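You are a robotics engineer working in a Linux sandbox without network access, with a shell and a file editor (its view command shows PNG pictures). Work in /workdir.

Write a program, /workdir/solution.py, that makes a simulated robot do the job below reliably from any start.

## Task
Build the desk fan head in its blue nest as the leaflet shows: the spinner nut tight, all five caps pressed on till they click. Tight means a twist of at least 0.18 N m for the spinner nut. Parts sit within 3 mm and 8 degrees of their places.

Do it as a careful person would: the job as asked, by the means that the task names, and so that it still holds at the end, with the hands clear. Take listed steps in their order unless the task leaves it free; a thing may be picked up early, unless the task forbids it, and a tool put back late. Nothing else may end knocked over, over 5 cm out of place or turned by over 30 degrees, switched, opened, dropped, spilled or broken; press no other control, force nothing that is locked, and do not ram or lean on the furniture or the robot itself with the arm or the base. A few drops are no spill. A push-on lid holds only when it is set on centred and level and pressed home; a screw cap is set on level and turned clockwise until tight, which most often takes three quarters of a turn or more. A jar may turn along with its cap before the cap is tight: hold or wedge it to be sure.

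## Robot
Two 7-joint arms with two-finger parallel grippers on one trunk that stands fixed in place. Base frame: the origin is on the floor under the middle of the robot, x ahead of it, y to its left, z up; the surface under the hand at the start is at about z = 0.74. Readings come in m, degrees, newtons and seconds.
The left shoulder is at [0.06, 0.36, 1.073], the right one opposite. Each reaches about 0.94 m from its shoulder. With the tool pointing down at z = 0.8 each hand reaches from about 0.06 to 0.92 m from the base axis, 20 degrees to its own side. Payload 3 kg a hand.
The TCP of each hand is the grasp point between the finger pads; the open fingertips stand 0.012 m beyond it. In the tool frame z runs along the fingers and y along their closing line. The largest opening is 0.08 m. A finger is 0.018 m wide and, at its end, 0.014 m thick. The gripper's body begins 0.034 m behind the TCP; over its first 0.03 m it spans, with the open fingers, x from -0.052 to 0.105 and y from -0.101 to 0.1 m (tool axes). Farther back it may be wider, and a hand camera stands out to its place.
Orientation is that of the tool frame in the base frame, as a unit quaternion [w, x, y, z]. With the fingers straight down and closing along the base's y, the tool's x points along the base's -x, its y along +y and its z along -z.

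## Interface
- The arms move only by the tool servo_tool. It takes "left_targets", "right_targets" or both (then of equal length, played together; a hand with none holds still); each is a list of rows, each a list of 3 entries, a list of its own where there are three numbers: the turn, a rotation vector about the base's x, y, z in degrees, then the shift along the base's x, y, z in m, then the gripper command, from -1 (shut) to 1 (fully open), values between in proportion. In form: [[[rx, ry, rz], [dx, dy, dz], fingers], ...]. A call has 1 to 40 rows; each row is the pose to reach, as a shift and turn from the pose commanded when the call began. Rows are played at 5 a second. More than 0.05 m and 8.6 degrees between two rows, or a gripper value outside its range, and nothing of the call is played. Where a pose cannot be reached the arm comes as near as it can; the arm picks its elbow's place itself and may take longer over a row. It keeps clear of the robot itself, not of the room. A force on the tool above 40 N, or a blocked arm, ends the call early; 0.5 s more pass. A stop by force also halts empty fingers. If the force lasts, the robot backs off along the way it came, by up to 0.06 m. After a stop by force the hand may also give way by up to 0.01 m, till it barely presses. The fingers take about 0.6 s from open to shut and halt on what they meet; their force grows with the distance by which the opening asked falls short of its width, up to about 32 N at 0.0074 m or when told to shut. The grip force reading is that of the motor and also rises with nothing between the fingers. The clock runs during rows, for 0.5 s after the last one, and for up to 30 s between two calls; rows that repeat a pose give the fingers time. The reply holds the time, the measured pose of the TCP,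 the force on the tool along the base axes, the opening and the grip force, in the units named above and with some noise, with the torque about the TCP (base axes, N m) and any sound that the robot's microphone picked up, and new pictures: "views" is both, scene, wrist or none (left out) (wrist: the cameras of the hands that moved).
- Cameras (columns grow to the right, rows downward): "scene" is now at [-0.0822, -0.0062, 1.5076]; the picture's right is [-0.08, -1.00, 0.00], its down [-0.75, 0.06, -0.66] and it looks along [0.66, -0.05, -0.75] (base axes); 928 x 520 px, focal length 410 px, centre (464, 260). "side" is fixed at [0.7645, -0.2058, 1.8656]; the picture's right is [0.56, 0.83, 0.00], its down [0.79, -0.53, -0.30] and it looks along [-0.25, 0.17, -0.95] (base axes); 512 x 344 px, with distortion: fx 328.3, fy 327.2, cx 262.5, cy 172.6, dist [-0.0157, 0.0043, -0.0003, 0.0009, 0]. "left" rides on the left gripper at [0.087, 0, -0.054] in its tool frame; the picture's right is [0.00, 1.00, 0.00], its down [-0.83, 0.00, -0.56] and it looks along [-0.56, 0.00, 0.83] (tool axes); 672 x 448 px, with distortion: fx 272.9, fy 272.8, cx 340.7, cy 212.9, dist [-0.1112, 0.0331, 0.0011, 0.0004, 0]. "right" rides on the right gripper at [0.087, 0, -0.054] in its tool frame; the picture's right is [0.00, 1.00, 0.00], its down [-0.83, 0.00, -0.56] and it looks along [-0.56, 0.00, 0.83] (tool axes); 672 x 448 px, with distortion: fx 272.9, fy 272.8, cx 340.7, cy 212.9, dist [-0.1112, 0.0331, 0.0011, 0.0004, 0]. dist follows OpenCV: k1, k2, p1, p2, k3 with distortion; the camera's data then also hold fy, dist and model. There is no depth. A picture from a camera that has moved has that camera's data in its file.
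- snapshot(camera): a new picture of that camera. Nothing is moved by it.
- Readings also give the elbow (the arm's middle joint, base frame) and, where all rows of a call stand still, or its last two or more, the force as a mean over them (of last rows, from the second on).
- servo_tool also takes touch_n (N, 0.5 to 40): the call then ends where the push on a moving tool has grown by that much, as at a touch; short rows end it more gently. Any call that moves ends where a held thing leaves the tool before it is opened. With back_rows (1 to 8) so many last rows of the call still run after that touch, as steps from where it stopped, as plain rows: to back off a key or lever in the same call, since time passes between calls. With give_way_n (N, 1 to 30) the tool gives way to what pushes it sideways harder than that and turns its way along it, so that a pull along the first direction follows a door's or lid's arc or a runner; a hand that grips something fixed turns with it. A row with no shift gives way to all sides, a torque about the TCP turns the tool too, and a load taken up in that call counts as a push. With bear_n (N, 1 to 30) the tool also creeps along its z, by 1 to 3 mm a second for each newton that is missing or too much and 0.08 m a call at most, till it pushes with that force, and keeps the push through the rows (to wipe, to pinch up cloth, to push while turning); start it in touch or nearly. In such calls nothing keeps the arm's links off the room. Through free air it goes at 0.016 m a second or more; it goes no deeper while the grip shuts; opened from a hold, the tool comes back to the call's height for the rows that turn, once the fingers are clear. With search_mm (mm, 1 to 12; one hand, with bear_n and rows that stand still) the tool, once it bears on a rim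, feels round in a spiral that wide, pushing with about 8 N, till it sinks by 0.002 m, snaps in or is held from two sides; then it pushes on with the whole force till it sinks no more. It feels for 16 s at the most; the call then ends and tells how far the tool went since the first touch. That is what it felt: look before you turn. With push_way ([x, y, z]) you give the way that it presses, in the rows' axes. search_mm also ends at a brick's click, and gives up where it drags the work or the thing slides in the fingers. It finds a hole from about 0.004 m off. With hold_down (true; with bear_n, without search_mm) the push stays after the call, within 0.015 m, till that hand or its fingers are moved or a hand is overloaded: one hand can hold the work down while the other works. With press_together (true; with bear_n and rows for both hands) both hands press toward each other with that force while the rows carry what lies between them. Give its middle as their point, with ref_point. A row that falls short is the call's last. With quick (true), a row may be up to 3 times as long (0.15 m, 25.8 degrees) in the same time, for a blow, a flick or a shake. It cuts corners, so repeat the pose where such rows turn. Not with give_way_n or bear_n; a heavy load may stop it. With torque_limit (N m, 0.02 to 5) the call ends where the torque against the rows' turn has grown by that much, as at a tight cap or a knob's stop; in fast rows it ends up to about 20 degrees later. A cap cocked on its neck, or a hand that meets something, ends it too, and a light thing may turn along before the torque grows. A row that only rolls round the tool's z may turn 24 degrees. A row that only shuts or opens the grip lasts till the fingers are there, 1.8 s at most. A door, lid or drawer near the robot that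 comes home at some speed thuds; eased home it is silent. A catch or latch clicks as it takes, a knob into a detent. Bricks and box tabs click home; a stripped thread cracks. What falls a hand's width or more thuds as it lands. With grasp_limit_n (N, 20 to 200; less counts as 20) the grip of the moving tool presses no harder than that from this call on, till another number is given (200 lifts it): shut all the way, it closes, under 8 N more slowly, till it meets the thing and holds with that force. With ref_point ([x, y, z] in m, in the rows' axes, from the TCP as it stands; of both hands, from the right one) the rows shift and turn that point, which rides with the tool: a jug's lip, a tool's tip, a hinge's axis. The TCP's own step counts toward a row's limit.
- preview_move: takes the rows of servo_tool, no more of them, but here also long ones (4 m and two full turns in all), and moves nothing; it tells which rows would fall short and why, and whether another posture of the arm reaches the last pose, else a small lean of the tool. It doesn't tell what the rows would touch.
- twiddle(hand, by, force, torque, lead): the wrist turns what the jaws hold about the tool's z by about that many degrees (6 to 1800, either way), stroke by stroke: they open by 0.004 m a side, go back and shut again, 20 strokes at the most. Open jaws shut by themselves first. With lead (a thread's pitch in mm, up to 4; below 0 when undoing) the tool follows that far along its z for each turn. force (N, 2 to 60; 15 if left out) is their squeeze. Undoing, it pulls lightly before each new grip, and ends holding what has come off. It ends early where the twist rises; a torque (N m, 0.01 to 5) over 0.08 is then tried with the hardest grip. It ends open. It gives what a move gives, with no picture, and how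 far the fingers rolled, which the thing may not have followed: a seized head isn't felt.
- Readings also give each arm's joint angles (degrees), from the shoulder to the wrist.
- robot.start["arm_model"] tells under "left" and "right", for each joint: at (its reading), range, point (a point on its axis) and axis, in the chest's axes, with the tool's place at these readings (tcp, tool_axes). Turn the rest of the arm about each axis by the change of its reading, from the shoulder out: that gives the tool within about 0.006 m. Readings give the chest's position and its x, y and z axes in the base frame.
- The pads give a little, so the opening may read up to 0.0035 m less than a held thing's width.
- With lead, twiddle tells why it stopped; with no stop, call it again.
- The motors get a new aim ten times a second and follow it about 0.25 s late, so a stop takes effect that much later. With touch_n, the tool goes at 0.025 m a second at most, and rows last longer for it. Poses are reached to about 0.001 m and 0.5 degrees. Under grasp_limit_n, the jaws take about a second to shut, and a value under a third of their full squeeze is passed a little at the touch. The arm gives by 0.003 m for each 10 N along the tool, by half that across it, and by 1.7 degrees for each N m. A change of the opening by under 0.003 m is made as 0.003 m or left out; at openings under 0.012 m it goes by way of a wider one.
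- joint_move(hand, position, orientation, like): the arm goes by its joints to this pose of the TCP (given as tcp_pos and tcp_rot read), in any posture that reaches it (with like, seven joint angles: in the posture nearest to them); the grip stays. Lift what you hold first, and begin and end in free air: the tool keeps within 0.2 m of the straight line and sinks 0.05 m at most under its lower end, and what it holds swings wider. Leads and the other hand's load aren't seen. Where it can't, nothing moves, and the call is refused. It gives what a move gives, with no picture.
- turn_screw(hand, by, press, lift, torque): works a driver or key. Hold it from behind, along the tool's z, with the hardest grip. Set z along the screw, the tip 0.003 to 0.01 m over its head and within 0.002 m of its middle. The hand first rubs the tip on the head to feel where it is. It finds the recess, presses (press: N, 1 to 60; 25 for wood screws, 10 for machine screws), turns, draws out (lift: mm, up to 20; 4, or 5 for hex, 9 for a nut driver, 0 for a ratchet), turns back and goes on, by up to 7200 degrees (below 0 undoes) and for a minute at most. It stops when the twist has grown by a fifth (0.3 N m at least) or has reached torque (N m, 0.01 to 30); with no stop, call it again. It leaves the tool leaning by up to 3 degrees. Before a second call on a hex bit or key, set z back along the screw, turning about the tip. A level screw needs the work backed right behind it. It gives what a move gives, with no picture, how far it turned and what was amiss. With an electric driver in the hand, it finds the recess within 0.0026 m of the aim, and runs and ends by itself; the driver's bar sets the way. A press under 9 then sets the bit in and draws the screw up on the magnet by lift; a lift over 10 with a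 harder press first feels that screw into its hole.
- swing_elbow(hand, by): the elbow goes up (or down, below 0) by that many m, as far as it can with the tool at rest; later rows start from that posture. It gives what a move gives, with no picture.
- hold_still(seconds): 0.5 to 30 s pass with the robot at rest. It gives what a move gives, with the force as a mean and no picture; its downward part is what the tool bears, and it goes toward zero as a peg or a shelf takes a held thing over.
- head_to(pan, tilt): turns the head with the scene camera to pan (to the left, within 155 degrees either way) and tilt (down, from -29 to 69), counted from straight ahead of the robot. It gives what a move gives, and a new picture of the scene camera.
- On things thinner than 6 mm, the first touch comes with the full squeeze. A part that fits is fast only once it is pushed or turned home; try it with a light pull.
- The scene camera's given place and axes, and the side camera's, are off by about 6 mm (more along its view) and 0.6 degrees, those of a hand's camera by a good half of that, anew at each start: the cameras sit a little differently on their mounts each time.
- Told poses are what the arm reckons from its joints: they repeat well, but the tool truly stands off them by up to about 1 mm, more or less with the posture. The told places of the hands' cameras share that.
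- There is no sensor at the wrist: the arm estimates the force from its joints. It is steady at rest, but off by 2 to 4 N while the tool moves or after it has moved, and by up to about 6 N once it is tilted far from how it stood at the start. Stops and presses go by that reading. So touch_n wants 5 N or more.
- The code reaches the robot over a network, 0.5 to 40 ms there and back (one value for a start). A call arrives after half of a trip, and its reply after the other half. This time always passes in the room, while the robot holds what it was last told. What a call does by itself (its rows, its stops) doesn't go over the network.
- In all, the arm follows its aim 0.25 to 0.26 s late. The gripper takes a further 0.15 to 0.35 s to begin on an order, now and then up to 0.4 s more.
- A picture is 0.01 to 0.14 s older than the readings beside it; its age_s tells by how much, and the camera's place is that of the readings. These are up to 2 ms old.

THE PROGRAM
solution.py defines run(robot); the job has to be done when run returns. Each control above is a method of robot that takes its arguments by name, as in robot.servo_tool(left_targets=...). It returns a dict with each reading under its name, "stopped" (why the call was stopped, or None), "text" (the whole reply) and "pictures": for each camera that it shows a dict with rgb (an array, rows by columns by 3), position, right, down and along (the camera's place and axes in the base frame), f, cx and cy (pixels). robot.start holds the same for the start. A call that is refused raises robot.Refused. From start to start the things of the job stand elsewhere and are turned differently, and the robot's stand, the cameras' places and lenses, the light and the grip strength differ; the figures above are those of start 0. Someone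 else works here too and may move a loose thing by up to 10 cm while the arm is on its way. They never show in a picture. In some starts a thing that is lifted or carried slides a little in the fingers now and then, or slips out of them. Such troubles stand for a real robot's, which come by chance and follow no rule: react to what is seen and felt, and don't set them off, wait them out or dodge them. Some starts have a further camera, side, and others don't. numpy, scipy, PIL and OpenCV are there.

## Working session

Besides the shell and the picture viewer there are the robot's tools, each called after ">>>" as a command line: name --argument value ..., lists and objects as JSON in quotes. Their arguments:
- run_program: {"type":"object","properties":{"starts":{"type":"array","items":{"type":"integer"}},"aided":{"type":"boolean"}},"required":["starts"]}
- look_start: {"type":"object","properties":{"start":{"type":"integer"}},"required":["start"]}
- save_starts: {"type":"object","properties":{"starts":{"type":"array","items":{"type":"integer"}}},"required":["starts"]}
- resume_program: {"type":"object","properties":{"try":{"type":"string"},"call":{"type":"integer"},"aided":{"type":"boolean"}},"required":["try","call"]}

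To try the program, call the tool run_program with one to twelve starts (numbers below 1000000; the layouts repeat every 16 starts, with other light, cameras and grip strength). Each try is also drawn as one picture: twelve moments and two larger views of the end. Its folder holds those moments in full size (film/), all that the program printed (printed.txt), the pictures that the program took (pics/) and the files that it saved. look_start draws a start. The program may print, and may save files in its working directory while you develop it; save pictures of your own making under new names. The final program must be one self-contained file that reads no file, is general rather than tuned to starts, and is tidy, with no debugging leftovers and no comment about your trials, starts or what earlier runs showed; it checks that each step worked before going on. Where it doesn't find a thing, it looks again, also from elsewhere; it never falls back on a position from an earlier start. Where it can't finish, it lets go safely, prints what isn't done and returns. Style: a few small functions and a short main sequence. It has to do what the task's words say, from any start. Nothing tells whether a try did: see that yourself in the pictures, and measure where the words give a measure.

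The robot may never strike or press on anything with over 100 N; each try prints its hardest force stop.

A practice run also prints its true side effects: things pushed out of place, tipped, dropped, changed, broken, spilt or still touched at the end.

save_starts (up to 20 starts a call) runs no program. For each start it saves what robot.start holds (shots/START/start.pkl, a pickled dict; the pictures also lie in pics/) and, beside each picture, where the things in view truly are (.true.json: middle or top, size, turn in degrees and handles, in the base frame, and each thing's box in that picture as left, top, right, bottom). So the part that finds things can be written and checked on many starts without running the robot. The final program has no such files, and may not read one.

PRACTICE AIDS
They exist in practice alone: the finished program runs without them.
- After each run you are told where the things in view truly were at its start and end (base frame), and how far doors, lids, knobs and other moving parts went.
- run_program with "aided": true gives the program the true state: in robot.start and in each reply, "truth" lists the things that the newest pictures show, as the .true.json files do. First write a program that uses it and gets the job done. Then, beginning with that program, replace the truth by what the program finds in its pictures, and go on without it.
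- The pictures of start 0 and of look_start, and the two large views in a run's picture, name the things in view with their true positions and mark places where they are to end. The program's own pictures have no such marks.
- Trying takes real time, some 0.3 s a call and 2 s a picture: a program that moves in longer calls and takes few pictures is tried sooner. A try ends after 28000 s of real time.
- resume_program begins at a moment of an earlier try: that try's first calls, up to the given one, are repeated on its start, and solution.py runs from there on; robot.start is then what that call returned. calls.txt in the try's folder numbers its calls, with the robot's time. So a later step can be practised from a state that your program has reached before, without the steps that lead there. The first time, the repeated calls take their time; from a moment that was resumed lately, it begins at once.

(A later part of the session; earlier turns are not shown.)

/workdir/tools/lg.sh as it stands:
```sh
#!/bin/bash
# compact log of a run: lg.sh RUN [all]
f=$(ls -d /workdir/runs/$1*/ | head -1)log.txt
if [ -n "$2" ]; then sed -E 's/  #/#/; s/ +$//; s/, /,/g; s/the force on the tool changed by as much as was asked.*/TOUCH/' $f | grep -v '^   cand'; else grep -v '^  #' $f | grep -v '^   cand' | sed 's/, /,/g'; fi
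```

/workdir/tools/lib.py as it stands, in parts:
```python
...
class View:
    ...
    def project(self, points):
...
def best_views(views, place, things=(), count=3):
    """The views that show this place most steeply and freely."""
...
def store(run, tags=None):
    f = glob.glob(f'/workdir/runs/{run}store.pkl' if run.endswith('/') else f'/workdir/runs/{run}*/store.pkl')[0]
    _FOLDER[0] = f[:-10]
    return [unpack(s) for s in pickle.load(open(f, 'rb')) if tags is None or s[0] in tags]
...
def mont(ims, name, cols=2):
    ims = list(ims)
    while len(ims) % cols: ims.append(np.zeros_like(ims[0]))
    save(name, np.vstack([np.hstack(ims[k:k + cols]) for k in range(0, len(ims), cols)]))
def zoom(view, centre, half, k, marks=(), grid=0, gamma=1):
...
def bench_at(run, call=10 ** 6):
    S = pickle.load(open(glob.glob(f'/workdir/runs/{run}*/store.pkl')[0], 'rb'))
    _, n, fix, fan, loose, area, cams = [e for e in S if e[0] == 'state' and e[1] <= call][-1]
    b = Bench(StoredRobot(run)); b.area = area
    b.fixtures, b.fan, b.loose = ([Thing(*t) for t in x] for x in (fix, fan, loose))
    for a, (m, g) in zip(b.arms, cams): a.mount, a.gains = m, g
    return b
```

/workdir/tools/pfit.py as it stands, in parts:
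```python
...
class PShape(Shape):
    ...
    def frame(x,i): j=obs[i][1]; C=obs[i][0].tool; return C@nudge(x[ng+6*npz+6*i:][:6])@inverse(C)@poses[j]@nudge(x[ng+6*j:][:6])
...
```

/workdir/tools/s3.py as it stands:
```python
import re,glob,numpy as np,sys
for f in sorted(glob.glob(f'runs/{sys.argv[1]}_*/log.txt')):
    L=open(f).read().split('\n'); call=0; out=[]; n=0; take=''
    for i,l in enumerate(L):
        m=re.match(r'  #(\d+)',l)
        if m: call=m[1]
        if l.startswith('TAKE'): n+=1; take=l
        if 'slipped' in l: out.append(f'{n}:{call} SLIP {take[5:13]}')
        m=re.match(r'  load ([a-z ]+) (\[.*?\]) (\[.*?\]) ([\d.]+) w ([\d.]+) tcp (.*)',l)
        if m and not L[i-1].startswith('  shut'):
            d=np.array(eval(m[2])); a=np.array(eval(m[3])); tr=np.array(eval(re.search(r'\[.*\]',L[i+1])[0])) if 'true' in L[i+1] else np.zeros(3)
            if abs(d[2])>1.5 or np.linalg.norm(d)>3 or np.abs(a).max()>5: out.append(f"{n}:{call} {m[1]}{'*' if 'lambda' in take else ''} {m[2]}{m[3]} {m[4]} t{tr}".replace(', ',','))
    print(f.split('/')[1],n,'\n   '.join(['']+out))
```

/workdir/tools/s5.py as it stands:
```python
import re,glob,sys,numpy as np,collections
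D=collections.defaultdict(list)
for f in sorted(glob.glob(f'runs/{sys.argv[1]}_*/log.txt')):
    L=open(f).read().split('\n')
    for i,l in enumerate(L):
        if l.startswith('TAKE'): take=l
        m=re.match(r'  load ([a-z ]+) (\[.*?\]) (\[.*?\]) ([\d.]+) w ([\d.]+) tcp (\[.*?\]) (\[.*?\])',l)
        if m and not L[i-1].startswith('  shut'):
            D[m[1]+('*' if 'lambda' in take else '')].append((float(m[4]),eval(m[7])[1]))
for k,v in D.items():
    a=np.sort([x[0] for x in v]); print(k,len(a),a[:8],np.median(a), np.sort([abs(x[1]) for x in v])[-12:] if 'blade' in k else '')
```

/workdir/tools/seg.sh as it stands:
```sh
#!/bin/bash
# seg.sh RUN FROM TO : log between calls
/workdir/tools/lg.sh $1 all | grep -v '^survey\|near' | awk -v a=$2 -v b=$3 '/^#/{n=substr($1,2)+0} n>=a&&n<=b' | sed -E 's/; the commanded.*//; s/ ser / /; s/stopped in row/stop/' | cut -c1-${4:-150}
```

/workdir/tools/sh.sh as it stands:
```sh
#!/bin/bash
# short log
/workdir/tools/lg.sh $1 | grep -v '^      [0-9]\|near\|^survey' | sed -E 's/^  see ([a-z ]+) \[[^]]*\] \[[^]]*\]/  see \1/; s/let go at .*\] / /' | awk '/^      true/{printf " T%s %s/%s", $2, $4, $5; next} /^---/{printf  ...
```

```bash
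cd /workdir && grep -n "#44[0-3] " runs/052_start71/log.txt | cut -c1-420; echo; grep -h "grasp_limit" runs/05[1-4]*/log.txt | grep -i "stop" | sed -E 's/p\[[^]]*\] //; s/; the commanded.*//' | cut -c1-170
```

```text
512:  #440 ser r t735 p[412.6, 11.2, 759.9] F[1.0, 1.2, 0.7] w32.2 {'touch_n': 7} 
513:  #441 ser r t736 p[412.8, 11.4, 760.9] F[0.7, 0.1, 2.6] w23.0 {'grasp_limit_n': 20} stopped in row 1 (right hand): the force on the tool passed its limit at 40 N (the readings are from after the stop); the commanded pose is now the measured one
514:  #442 ser r t737 p[411.9, 11.6, 766.4] F[-0.2, 0.1, 2.5] w5.5 {'grasp_limit_n': 200} stopped in row 1 (right hand): the force on the tool passed its limit at 111 N (the readings are from after the stop); the commanded pose is now the measured one
516:  #443 ser r t739 p[412.9, 11.9, 763.6] F[-0.6, -0.3, 3.3] w16.1  

  #558 ser r t945 F[-0.3, -0.3, 1.5] w13.3 {'grasp_limit_n': 20} stopped in row 1 (right hand): the held thing left the tool
  #677 ser l t1129 F[0.7, 0.1, -0.5] w12.0 {'grasp_limit_n': 20} stopped in row 1 (left hand): the force on the tool passed its limit at 40 N (the readings are from after
  #258 ser l t431 F[-0.4, 1.5, 0.1] w12.1 {'grasp_limit_n': 20} stopped in row 1 (left hand): the force on the tool passed its limit at 40 N (the readings are from after 
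  #495 ser l t836 F[0.8, -1.2, -1.8] w12.1 {'grasp_limit_n': 20} stopped in row 1 (left hand): the force on the tool passed its limit at 40 N (the readings are from after
  #585 ser l t980 F[4.1, 1.8, 1.1] w7.4 {'grasp_limit_n': 20} stopped in row 1 (left hand): the force on the tool passed its limit at 45 N (the readings are from after th
  #441 ser r t736 F[0.7, 0.1, 2.6] w23.0 {'grasp_limit_n': 20} stopped in row 1 (right hand): the force on the tool passed its limit at 40 N (the readings are from after 
  #442 ser r t737 F[-0.2, 0.1, 2.5] w5.5 {'grasp_limit_n': 200} stopped in row 1 (right hand): the force on the tool passed its limit at 111 N (the readings are from afte
  #535 ser l t695 F[-0.5, -0.2, -1.4] w11.5 {'grasp_limit_n': 20} stopped in row 1 (left hand): the held thing left the tool
  #679 ser l t873 F[-0.7, -0.1, 0.2] w12.1 {'grasp_limit_n': 20} stopped in row 1 (left hand): the force on the tool passed its limit at 40 N (the readings are from after
  #395 ser l t550 F[-0.5, 0.5, 2.3] w0.0 {'grasp_limit_n': 20} stopped in row 3 (left hand): the held thing left the tool
  #407 ser l t563 F[0.0, 0.1, 1.7] w0.0 {'grasp_limit_n': 20} stopped in row 1 (left hand): the held thing left the tool
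  #431 ser l t592 F[-0.9, 2.2, 2.0] w0.0 {'grasp_limit_n': 20} stopped in row 1 (left hand): the held thing left the tool
  #917 ser l t1217 F[-0.2, 0.7, 0.1] w0.0 {'grasp_limit_n': 20} stopped in row 1 (left hand): the held thing left the tool
  #1194 ser l t1573 F[1.3, 0.9, 0.7] w0.0 {'grasp_limit_n': 20} stopped in row 2 (left hand): the held thing left the tool
  #1215 ser l t1598 F[-0.6, 0.9, 0.4] w11.8 {'grasp_limit_n': 20} stopped in row 1 (left hand): the held thing left the tool
  #1413 ser l t1853 F[0.5, 0.8, 2.7] w0.0 {'grasp_limit_n': 20} stopped in row 2 (left hand): the held thing left the tool
  #1459 ser l t1911 F[0.5, -0.7, -0.1] w20.1 {'grasp_limit_n': 20} stopped in row 1 (left hand): the force on the tool passed its limit at 40 N (the readings are from aft
  #1663 ser l t2178 F[0.9, 1.1, 2.2] w0.0 {'grasp_limit_n': 20} stopped in row 2 (left hand): the held thing left the tool
  #1676 ser l t2192 F[-0.5, 0.2, 0.4] w0.0 {'grasp_limit_n': 20} stopped in row 4 (left hand): the held thing left the tool
  #525 ser l t724 F[-0.5, -1.3, 2.0] w0.0 {'grasp_limit_n': 20} stopped in row 3 (left hand): the held thing left the tool
  #646 ser l t879 F[0.0, 1.5, 5.1] w0.0 {'grasp_limit_n': 20} stopped in row 3 (left hand): the force on the tool passed its limit at 40 N (the readings are from after th
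  #777 ser l t1048 F[-0.9, 0.3, 1.0] w11.8 {'grasp_limit_n': 20} stopped in row 1 (left hand): the held thing left the tool
  #844 ser l t1133 F[-0.3, 1.3, 4.1] w0.0 {'grasp_limit_n': 20} stopped in row 3 (left hand): the held thing left the tool
  #892 ser l t1193 F[-1.7, 2.2, 3.6] w0.0 {'grasp_limit_n': 20} stopped in row 2 (left hand): the held thing left the tool
  #1222 ser l t1618 F[-0.3, 0.2, 2.0] w0.0 {'grasp_limit_n': 20} stopped in row 1 (left hand): the held thing left the tool
  #1271 ser l t1680 F[1.5, 1.9, 1.9] w0.0 {'grasp_limit_n': 20} stopped in row 2 (left hand): the held thing left the tool
  #1284 ser l t1694 F[-2.2, 1.5, 2.6] w0.0 {'grasp_limit_n': 20} stopped in row 3 (left hand): the held thing left the tool
  #1334 ser l t1755 F[-1.1, 2.2, 2.6] w0.0 {'grasp_limit_n': 20} stopped in row 3 (left hand): the held thing left the tool
  #1346 ser l t1769 F[-1.3, 1.3, 3.0] w0.0 {'grasp_limit_n': 20} stopped in row 3 (left hand): the held thing left the tool
  #1604 ser l t2099 F[0.5, 1.7, 1.6] w0.0 {'grasp_limit_n': 20} stopped in row 2 (left hand): the held thing left the tool
  #154 ser l t266 F[-0.6, 0.7, 0.9] w22.3 {'grasp_limit_n': 20} stopped in row 1 (left hand): the force on the tool passed its limit at 40 N (the readings are from after 
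  #257 ser l t394 F[-1.6, 1.6, 3.8] w0.0 {'grasp_limit_n': 20} stopped in row 3 (left hand): the held thing left the tool
  #1016 ser l t1337 F[-2.5, 0.8, 3.6] w0.0 {'grasp_limit_n': 20} stopped in row 2 (left hand): the held thing left the tool
  #1247 ser l t1624 F[-0.7, -0.4, 1.3] w0.0 {'grasp_limit_n': 20} stopped in row 1 (left hand): the force on the tool passed its limit at 40 N (the readings are from afte
  #52 ser l t93 F[-3.6, -0.8, 3.2] w12.1 {'grasp_limit_n': 20} stopped in row 1 (left hand): the force on the tool passed its limit at 40 N (the readings are from after t
  #483 ser l t739 F[1.7, 1.1, 0.8] w0.0 {'grasp_limit_n': 20} hardest press of base, trunk or arm so far: 46 N | stopped in row 1 (left hand): the held thing left the too
  #582 ser l t870 F[0.8, 0.2, -0.1] w0.0 {'grasp_limit_n': 20} hardest press of base, trunk or arm so far: 46 N | stopped in row 1 (left hand): the held thing left the to
  #803 ser l t1153 F[2.6, 3.2, 3.0] w0.0 {'grasp_limit_n': 20} hardest press of base, trunk or arm so far: 46 N | stopped in row 1 (left hand): the held thing left the to
  #1049 ser l t1466 F[2.1, 0.7, 0.9] w18.3 {'grasp_limit_n': 20} hardest press of base, trunk or arm so far: 46 N | stopped in row 1 (left hand): the force on the tool pa
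  #1599 ser l t2165 F[1.3, 2.6, -0.7] w0.0 {'grasp_limit_n': 20} hardest press of base, trunk or arm so far: 46 N | stopped in row 3 (left hand): the held thing left the 
```

```bash
cd /workdir && grep -l "hardest press" runs/04[5-9]*/log.txt runs/05[0-2]*/log.txt; for p in 045 051 052; do python3 tools/s3.py $p; done | cut -c1-200; grep -c "TAKE back" runs/04[0-9]*/log.txt runs/05[0-2]*/log.txt | grep -v ":0"
```

```text
045_start48 25 
   10:402 SLIP blade ri
   24:1024 stud cap [-2.8,-0.0,-0.5][0.0,9.1,-0.0] 0.64 t[ 0.7 -0.1  0.7]
045_start49 44 
   24:983 SLIP blade ri
045_start50 24 
   16:679 ring [0.6,0.3,-6.3][-0.2,-1.1,0.1] 0.63 t[-0.7 -0.6  0.1]
   17:756 ring [0.6,0.2,-4.9][0.1,-0.9,0.1] 0.78 t[0.5 0.7 0.3]
   23:1018 SLIP centre c
045_start51 25 
   15:624 blade* [-4.3,0.0,1.6][-0.1,1.1,-0.1] 0.65 t[ 1.1  0.8 -0. ]
045_start52 30 
045_start53 31 
   18:724 SLIP blade ri
045_start54 27 
   11:461 blade* [-2.3,-0.2,-0.4][-0.3,8.2,-0.2] 0.61 t[ 0.1 -0.1  0. ]
045_start55 29 
051_start56 26 
   6:259 blade* [2.3,-0.0,-2.2][-1.2,-0.9,0.5] 0.64 t[0.8 1.  0.2]
   25:1074 SLIP centre c
051_start57 24 
051_start58 30 
   1:59 SLIP spacer r
   15:656 blade* [-3.5,0.2,0.4][0.6,4.1,-0.5] 0.54 t[ 1.6 -0.4 -1.3]
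   23:959 SLIP ring lef
   25:1040 guard [0.2,0.2,-1.8][-0.1,-0.4,0.3] 0.62 t[ 0.1 -0.9 -0.5]
051_start59 27 
   1:67 spacer [0.1,0.1,-3.0][-0.0,0.3,0.0] 0.76 t[-1.  -0.1  0.6]
   13:535 SLIP blade ri
051_start60 28 
051_start61 23 
051_start62 27 
   9:365 blade [1.4,-0.2,-2.6][0.0,-1.3,-0.4] 0.65 t[-1.8 -0.   2.3]
051_start63 28 
   5:219 blade [-3.8,0.2,-1.7][-0.1,10.3,0.2] 0.49 t[ 1.6 -0.  -4.4]
   5:229 blade [-2.5,0.4,2.0][0.5,10.0,0.4] 0.54 t[ 3.4 -0.9 -1.4]
052_start64 22 
   13:541 disc [-0.4,-0.1,-2.3][0.0,0.9,0.3] 0.8 t[ 0.4  0.5 -0.4]
   13:551 SLIP disc rig
   16:698 ring [0.8,-0.5,-7.5][-0.2,-1.6,-0.2] 0.75 t[ 0.   0.4 -0.6]
   21:931 stud cap [-3.0,0.0,-0.4][-0.0,9.3,-0.0] 0.57 t[0.2 0.1 1.5]
052_start65 14 
   1:57 SLIP back rig
052_start66 26 
052_start67 23 
   10:433 blade* [3.6,0.1,-7.7][0.3,-10.3,0.3] 0.63 t[-0.2 -0.4 -0.2]
052_start68 28 
052_start69 26 
   5:205 SLIP spacer r
   24:1168 SLIP back rig
052_start70 29 
   5:222 blade* [0.2,-0.0,-2.0][0.3,2.2,0.1] 0.57 t[-1.6  0.3  1. ]
   5:234 blade* [-1.3,-0.2,1.2][-0.3,5.7,-0.4] 0.62 t[-0.6  0.3  0.7]
   24:1018 SLIP stud cap
052_start71 26 
   8:378 blade* [0.2,-0.2,-1.6][-0.2,4.5,0.2] 0.63 t[-0.6  0.7  1. ]
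   16:701 blade* [0.8,-0.0,-1.7][0.2,3.2,0.2] 0.49 t[-1.8 -0.2  1.4]
052_start72 23 
   2:98 hub [0.3,0.2,-2.2][-0.4,0.2,0.2] 0.85 t[-0.8 -0.9  1. ]
   2:100 SLIP hub righ
   3:141 hub [0.0,0.0,-1.8][-1.6,0.3,0.3] 0.89 t[-0.4  0.   0.6]
   19:818 ring [0.1,0.6,-6.9][-0.5,-0.5,-0.6] 0.21 t[ 1.5 -1.5 -6.3]
   23:1173 SLIP back lef
052_start73 28 
052_start74 23 
052_start75 26 
runs/040_start19/log.txt:4
runs/044_start27/log.txt:1
runs/045_start49/log.txt:2
runs/045_start53/log.txt:2
runs/051_start58/log.txt:2
runs/051_start59/log.txt:10
runs/051_start60/log.txt:2
runs/052_start65/log.txt:1
runs/052_start69/log.txt:7
runs/052_start72/log.txt:4
```

```bash
cd /workdir && tools/seg.sh 045_start50 672 700 140 | grep -v "^#68[2-9]"; echo; tools/seg.sh 052_start72 802 840 150
```

```text
#672 r t1238 p[784.6,-144.7,929.5] F[-0.7,1.3,1.1] w2.4
#673 r t1240 p[784.3,-144.6,899.1] F[-0.7,0.7,0.6] w2.3 {'touch_n': 10}
#674 r t1242 p[766.0,-215.1,909.4] F[-0.6,0.2,0.9] w2.3
#676 r t1243 p[784.5,-144.6,898.8] F[-1.1,-1.4,-0.7] w2.3
#677 r t1245 p[841.8,-188.9,908.1] F[-2.7,1.2,0.4] w2.3
#679 r t1246 p[784.0,-145.1,899.1] F[0.4,-0.1,0.3] w2.3
  load ring [0.6,0.3,-6.3] [-0.2,-1.1,0.1] 0.63 w 2.3 tcp [78.4,25.5,36.3] [109.2,-0.6,-178.9]
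      true [-0.7,-0.6,0.1] tilt 1 1
  base back [-0.2,0.5,-0.2] [1.2,0.0,-0.0] 0.78 3 0.0
#681 r t1248 p[783.3,-142.4,898.5] F[0.8,-0.7,0.0] w2.3
  sink 34.1 [-0.2,0.3]
  searched 17.6 [-2.6,2.6]
FAILED the ring does not go in
PUT ring [762.4,-554.1,775.8] [169.2,-0.6,-178.9]
#690 r t1264 p[781.2,-139.8,988.9] F[0.5,0.3,0.3] w2.2
#691 joi r t1267 p[762.1,-554.5,990.6] F[0.7,2.4,-0.6] w2.2
#692 r t1268 p[762.6,-554.6,929.6] F[-0.3,0.3,1.4] w2.2
#693 r t1273 p[762.8,-554.3,825.2] F[0.2,-0.9,1.9] w2.2 {'touch_n': 10}
#694 r t1276 p[762.7,-553.7,776.9] F[-2.9,1.3,4.6] w2.2 {'touch_n': 6}
  short 2.1
#695 r t1278 p[762.7,-553.8,776.9] F[-1.2,0.4,1.5] w13.2
#696 r t1280 p[762.4,-553.6,786.8] F[-0.4,0.2,-1.2] w13.2
#697 r t1281 p[762.5,-553.5,817.1] F[0.3,0.4,0.5] w13.2
#698 r t1282 p[814.3,-604.7,827.8] F[-0.3,0.3,0.9] w13.2
#700 r t1284 p[761.9,-553.9,817.1] F[0.1,0.4,0.4] w13.2

#802 l t1444 p[735.6,173.7,816.7] F[-0.2,-0.4,-0.1] w13.6
#803 l t1445 p[736.7,173.4,815.8] F[-0.8,0.6,0.2] w13.6
#804 l t1448 p[736.1,173.6,771.1] F[-1.1,-0.4,1.8] w13.6 {'touch_n': 7}
#805 l t1451 p[736.1,173.5,771.1] F[-1.3,-0.5,1.8] w2.8 {'grasp_limit_n': 20}
#806 l t1452 p[736.1,173.5,771.1] F[-0.7,-0.7,1.9] w2.8 {'grasp_limit_n': 200}
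  shut 2.8 [1.5,6.0]
#807 l t1453 p[736.7,173.6,786.4] F[-1.3,0.2,-3.7] w2.8
#808 l t1455 p[736.5,173.7,989.5] F[-2.1,0.7,0.5] w2.8
  load ring [0.2,1.7,-1.1] [-1.1,-0.3,0.0] 0.88 w 2.8 tcp [82.0,8.8,31.6] [97.2,0.0,-179.7]
      true [0.2,0.2,0.2] tilt 0 0
#810 joi l t1457 p[686.3,-60.3,990.6] F[-0.4,0.1,-0.9] w2.4
#811 l t1459 p[685.9,-61.4,929.8] F[-1.9,1.4,0.3] w2.4
#812 l t1461 p[686.5,-61.5,899.2] F[-2.5,1.6,0.3] w2.4 {'touch_n': 10}
#813 l t1463 p[654.1,-125.8,908.6] F[0.1,0.7,0.5] w2.4
#815 l t1464 p[686.5,-61.2,899.4] F[-1.8,0.5,-0.1] w2.4
#816 l t1466 p[720.5,-92.3,908.6] F[-2.4,2.3,0.2] w2.4
#818 l t1467 p[688.0,-61.6,901.4] F[4.6,-4.4,0.1] w2.8
  load ring [0.1,0.6,-6.9] [-0.5,-0.5,-0.6] 0.21 w 2.8 tcp [82.1,8.5,37.8] [97.7,-0.7,-179.2]
      true [1.5,-1.5,-6.3] tilt 5 1
  base back [0.3,-0.3,0.6] [0.3,0.0,-0.0] 0.64 3 0.0
#820 l t1470 p[688.1,-61.5,902.0] F[4.5,-3.2,2.2] w2.4
#821 l t1472 p[689.3,-61.1,899.9] F[1.0,-0.6,0.2] w2.4 {'touch_n': 6} stop 6 (left hand): TOUCH
#822 l t1473 p[688.0,-62.6,901.0] F[9.7,-3.6,1.8] w2.4
#823 l t1474 p[687.2,-63.5,902.1] F[5.5,-3.2,-0.1] w2.4
  sink 41.7 [0.4,-2.1]
#824 l t1480 p[697.2,-65.1,874.0] F[-2.9,0.3,0.3] w2.8 {'bear_n': 8,'search_mm': 3.5,'push_way': [0,0,-1]} the left tool went since the first touch: [
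#825 l t1481 p[697.9,-64.9,873.5] F[-0.8,-0.8,4.0] w2.8 {'touch_n': 6} stop 3 (left hand): TOUCH
#826 l t1482 p[697.2,-65.2,872.7] F[0.4,1.2,1.2] w3.2
#827 l t1482 p[697.4,-65.4,871.1] F[0.4,-0.6,2.0] w3.2
#828 l t1483 p[697.6,-65.3,869.5] F[0.1,-1.4,2.1] w3.2
#829 l t1485 p[697.6,-64.9,859.6] F[3.6,0.0,3.2] w3.5 {'touch_n': 6}
  searched -0.8 [10.8,-3.5]
#830 l t1488 p[697.7,-64.8,859.9] F[-1.5,-0.6,0.4] w7.0
#831 l t1489 p[697.0,-65.5,869.9] F[-0.6,0.6,-0.8] w7.0
#832 l t1490 p[696.7,-65.7,900.2] F[-1.9,0.2,-0.2] w7.0
  seated ring [-0.5,-1.8,9.3] [-0.2,0.5,-2.3] 0.27
      true [11.6,-7.6,3.8] tilt 9 2
#834 l t1492 p[665.7,-130.7,910.1] F[-0.1,0.2,0.5] w7.0
#836 l t1493 p[696.7,-65.6,899.9] F[-2.7,0.1,0.8] w7.0
#837 l t1494 p[737.0,-59.7,909.9] F[-1.7,1.3,1.2] w7.0
#839 l t1496 p[697.1,-65.8,900.4] F[-0.9,0.6,-0.4] w7.0
  seated ring [-0.5,-2.1,11.2] [1.0,1.5,-0.7] 0.27
      true [11.1,-6.9,2.3] tilt 9 2
FAILED the ring is not on its seat
```

```bash
cd /workdir && tools/seg.sh 052_start69 1158 1170 170; echo; tools/seg.sh 052_start72 1160 1175 170; tools/sh.sh 052_start69 | tail -22 | cut -c1-170;  python3 tools/s5.py 052 | tail -14 | cut -c1-150
```

```text
#1158 r t2071 p[666.9,-406.2,886.1] F[0.4,-1.4,-0.4] w17.5
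#1159 r t2073 p[739.2,-401.7,896.2] F[-0.9,-1.2,-0.8] w17.5
#1161 r t2074 p[667.3,-406.1,886.2] F[0.2,-2.2,-0.3] w17.5
  see back [-0.7,-0.8,-2.5] [0.2,0.0,0.0] 0.62 0.66 3 [666.3,-407.5,730.9] [0.2,0.0,-0.0]
#1163 r t2076 p[667.3,-406.1,886.0] F[0.2,-2.1,-0.4] w17.5
#1164 r t2077 p[666.1,-407.3,883.5] F[-0.1,-1.5,-0.2] w17.5
#1165 r t2080 p[666.1,-407.5,838.8] F[0.7,-0.9,-1.4] w17.5 {'touch_n': 7}
#1166 r t2083 p[666.2,-407.2,838.7] F[1.0,-0.4,-1.4] w7.3 {'grasp_limit_n': 20}
#1167 r t2084 p[666.2,-407.2,838.7] F[1.0,-0.4,-1.3] w7.3 {'grasp_limit_n': 200}
  shut 7.3 [5.2,9.7]
#1168 r t2085 p[666.3,-407.4,854.9] F[0.2,-1.3,-1.0] w0.0  stop 2 (right hand): the held thing left the tool
FAILED the back has slipped out of the fingers
#1169 r t2087 p[666.3,-407.4,854.9] F[0.4,-1.3,-1.6] w10.1
#1170 r t2088 p[666.3,-407.3,869.4] F[0.0,-1.2,-1.9] w10.1

#1160 l t2109 p[586.1,299.5,912.3] F[-2.2,0.4,0.6] w38.1
#1162 l t2110 p[654.6,277.0,902.1] F[-2.2,0.9,0.5] w38.1
#1163 l t2112 p[606.9,222.2,912.1] F[-1.4,-0.4,0.0] w38.1
#1165 l t2114 p[654.0,277.1,901.7] F[-1.3,-0.4,0.5] w38.1
  see back [0.4,-1.6,-5.0] [0.0,-0.0,0.0] 0.62 0.71 3 [655.0,275.6,732.4] [0.4,-0.0,0.0]
#1167 l t2116 p[654.0,276.8,901.8] F[-1.3,-0.5,0.5] w38.1
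#1168 l t2117 p[654.7,275.9,896.9] F[-2.9,0.5,1.4] w38.1
#1169 l t2119 p[654.5,275.7,851.6] F[-0.5,0.1,0.9] w38.1 {'touch_n': 7}
#1170 l t2122 p[654.6,275.4,851.5] F[-0.8,-0.4,0.9] w28.0 {'grasp_limit_n': 20}
#1171 l t2124 p[654.6,275.7,851.5] F[-1.7,0.6,1.1] w28.0 {'grasp_limit_n': 200}
  shut 28.0 [26.3,30.8]
#1172 l t2124 p[655.2,275.2,867.2] F[-1.7,1.3,-7.0] w28.0
#1173 l t2126 p[655.0,275.7,942.9] F[0.6,0.6,-0.2] w0.0  stop 4 (left hand): the held thing left the tool
FAILED the back has slipped out of the fingers
#1174 l t2127 p[654.8,275.7,943.0] F[0.5,-0.1,-0.3] w10.1
#1175 l t2128 p[654.4,275.6,957.9] F[-1.6,-0.4,-1.1] w10.1
 spot spacer [557.8,-23.2,745.0] 0.21
 spot spacer [761.8,174.8,745.0] 0.18
 tracked spacer [] 0 3
 tracked spacer [] 0 3
 tracked spacer [] 0 3
FAILED no hub can be taken
 spot hub [689.8,-524.2,746.2] 0.38
 spot hub [761.8,-152.2,746.2] 0.29
 spot hub [748.3,-126.7,775.8] 0.27
 spot hub [688.8,-522.2,746.2] 0.41
 tracked hub [674.0,-529.0,750.3] [-125.8,27.0,167.0] 0.2 3 T[56.9,-164.3,-68.7] 0/150
 spot hub [739.8,-129.2,746.2] 0.33
 tracked hub [735.0,-135.6,752.1] [179.0,-2.0,179.5] 0.94 3 T[-53.8,-544.5,-6.8] 0/178
 spot spacer [557.8,-47.2,745.0] 0.28
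 spot spacer [554.8,-206.2,745.0] 0.24
 spot spacer [557.8,-134.2,745.0] 0.2
 spot spacer [550.8,-54.2,745.0] 0.16
 tracked spacer [545.5,-48.4,740.8] [-179.9,69.9,0.3] 0.22 3 T[-92.0,352.3,-103.5] 0/70
 tracked spacer [] 0 3
 tracked spacer [] 0 3
FAILED no hub can be taken
cpu 732 calls 1891 t 3616
spacer 25 [0.56 0.61 0.62 0.62 0.63 0.64 0.65 0.66] 0.71 
hub 23 [0.74 0.77 0.8  0.85 0.86 0.86 0.86 0.88] 0.89 
blade 128 [0.51 0.52 0.53 0.54 0.54 0.54 0.55 0.55] 0.64 [1.4 1.5 1.8 1.9 2.3 2.5 2.6 3.1 3.5 3.5 3.7 3.8]
blade* 91 [0.44 0.44 0.46 0.49 0.5  0.5  0.5  0.51] 0.61 [ 9.3  9.7  9.7  9.9 10.1 10.1 10.4 11.2 13.  13.4 13.6 14.8]
disc 19 [0.61 0.61 0.62 0.63 0.64 0.66 0.66 0.68] 0.7 
nut 19 [0.41 0.6  0.64 0.64 0.66 0.67 0.67 0.68] 0.7 
ring 18 [0.21 0.65 0.72 0.75 0.76 0.77 0.78 0.79] 0.795 
guard 16 [0.6  0.66 0.67 0.68 0.69 0.7  0.7  0.7 ] 0.705 
stud cap 67 [0.46 0.49 0.54 0.56 0.57 0.59 0.6  0.61] 0.83 
centre cap 16 [0.68 0.74 0.76 0.78 0.79 0.81 0.81 0.81] 0.8200000000000001 
back 11 [0.38 0.59 0.65 0.68 0.7  0.71 0.72 0.73] 0.71 
```

```bash
cd /workdir/tools && python3 - <<'E'
from lib import *
ims=[]
for run,k in (('052_start72',2),('051_start56',-1)):
    b=bench_at(run,50); c=b.fan[0].frame[:3,3]+(0,0,0.1)
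    S=store(run,['survey']); vs=best_views(S[k][1],c)
    ims+=[zoom(v,v.project(c),(170,150),1.5) for v in vs]
mont(ims,'a.png',3)
E
```

```text
(no output)
```

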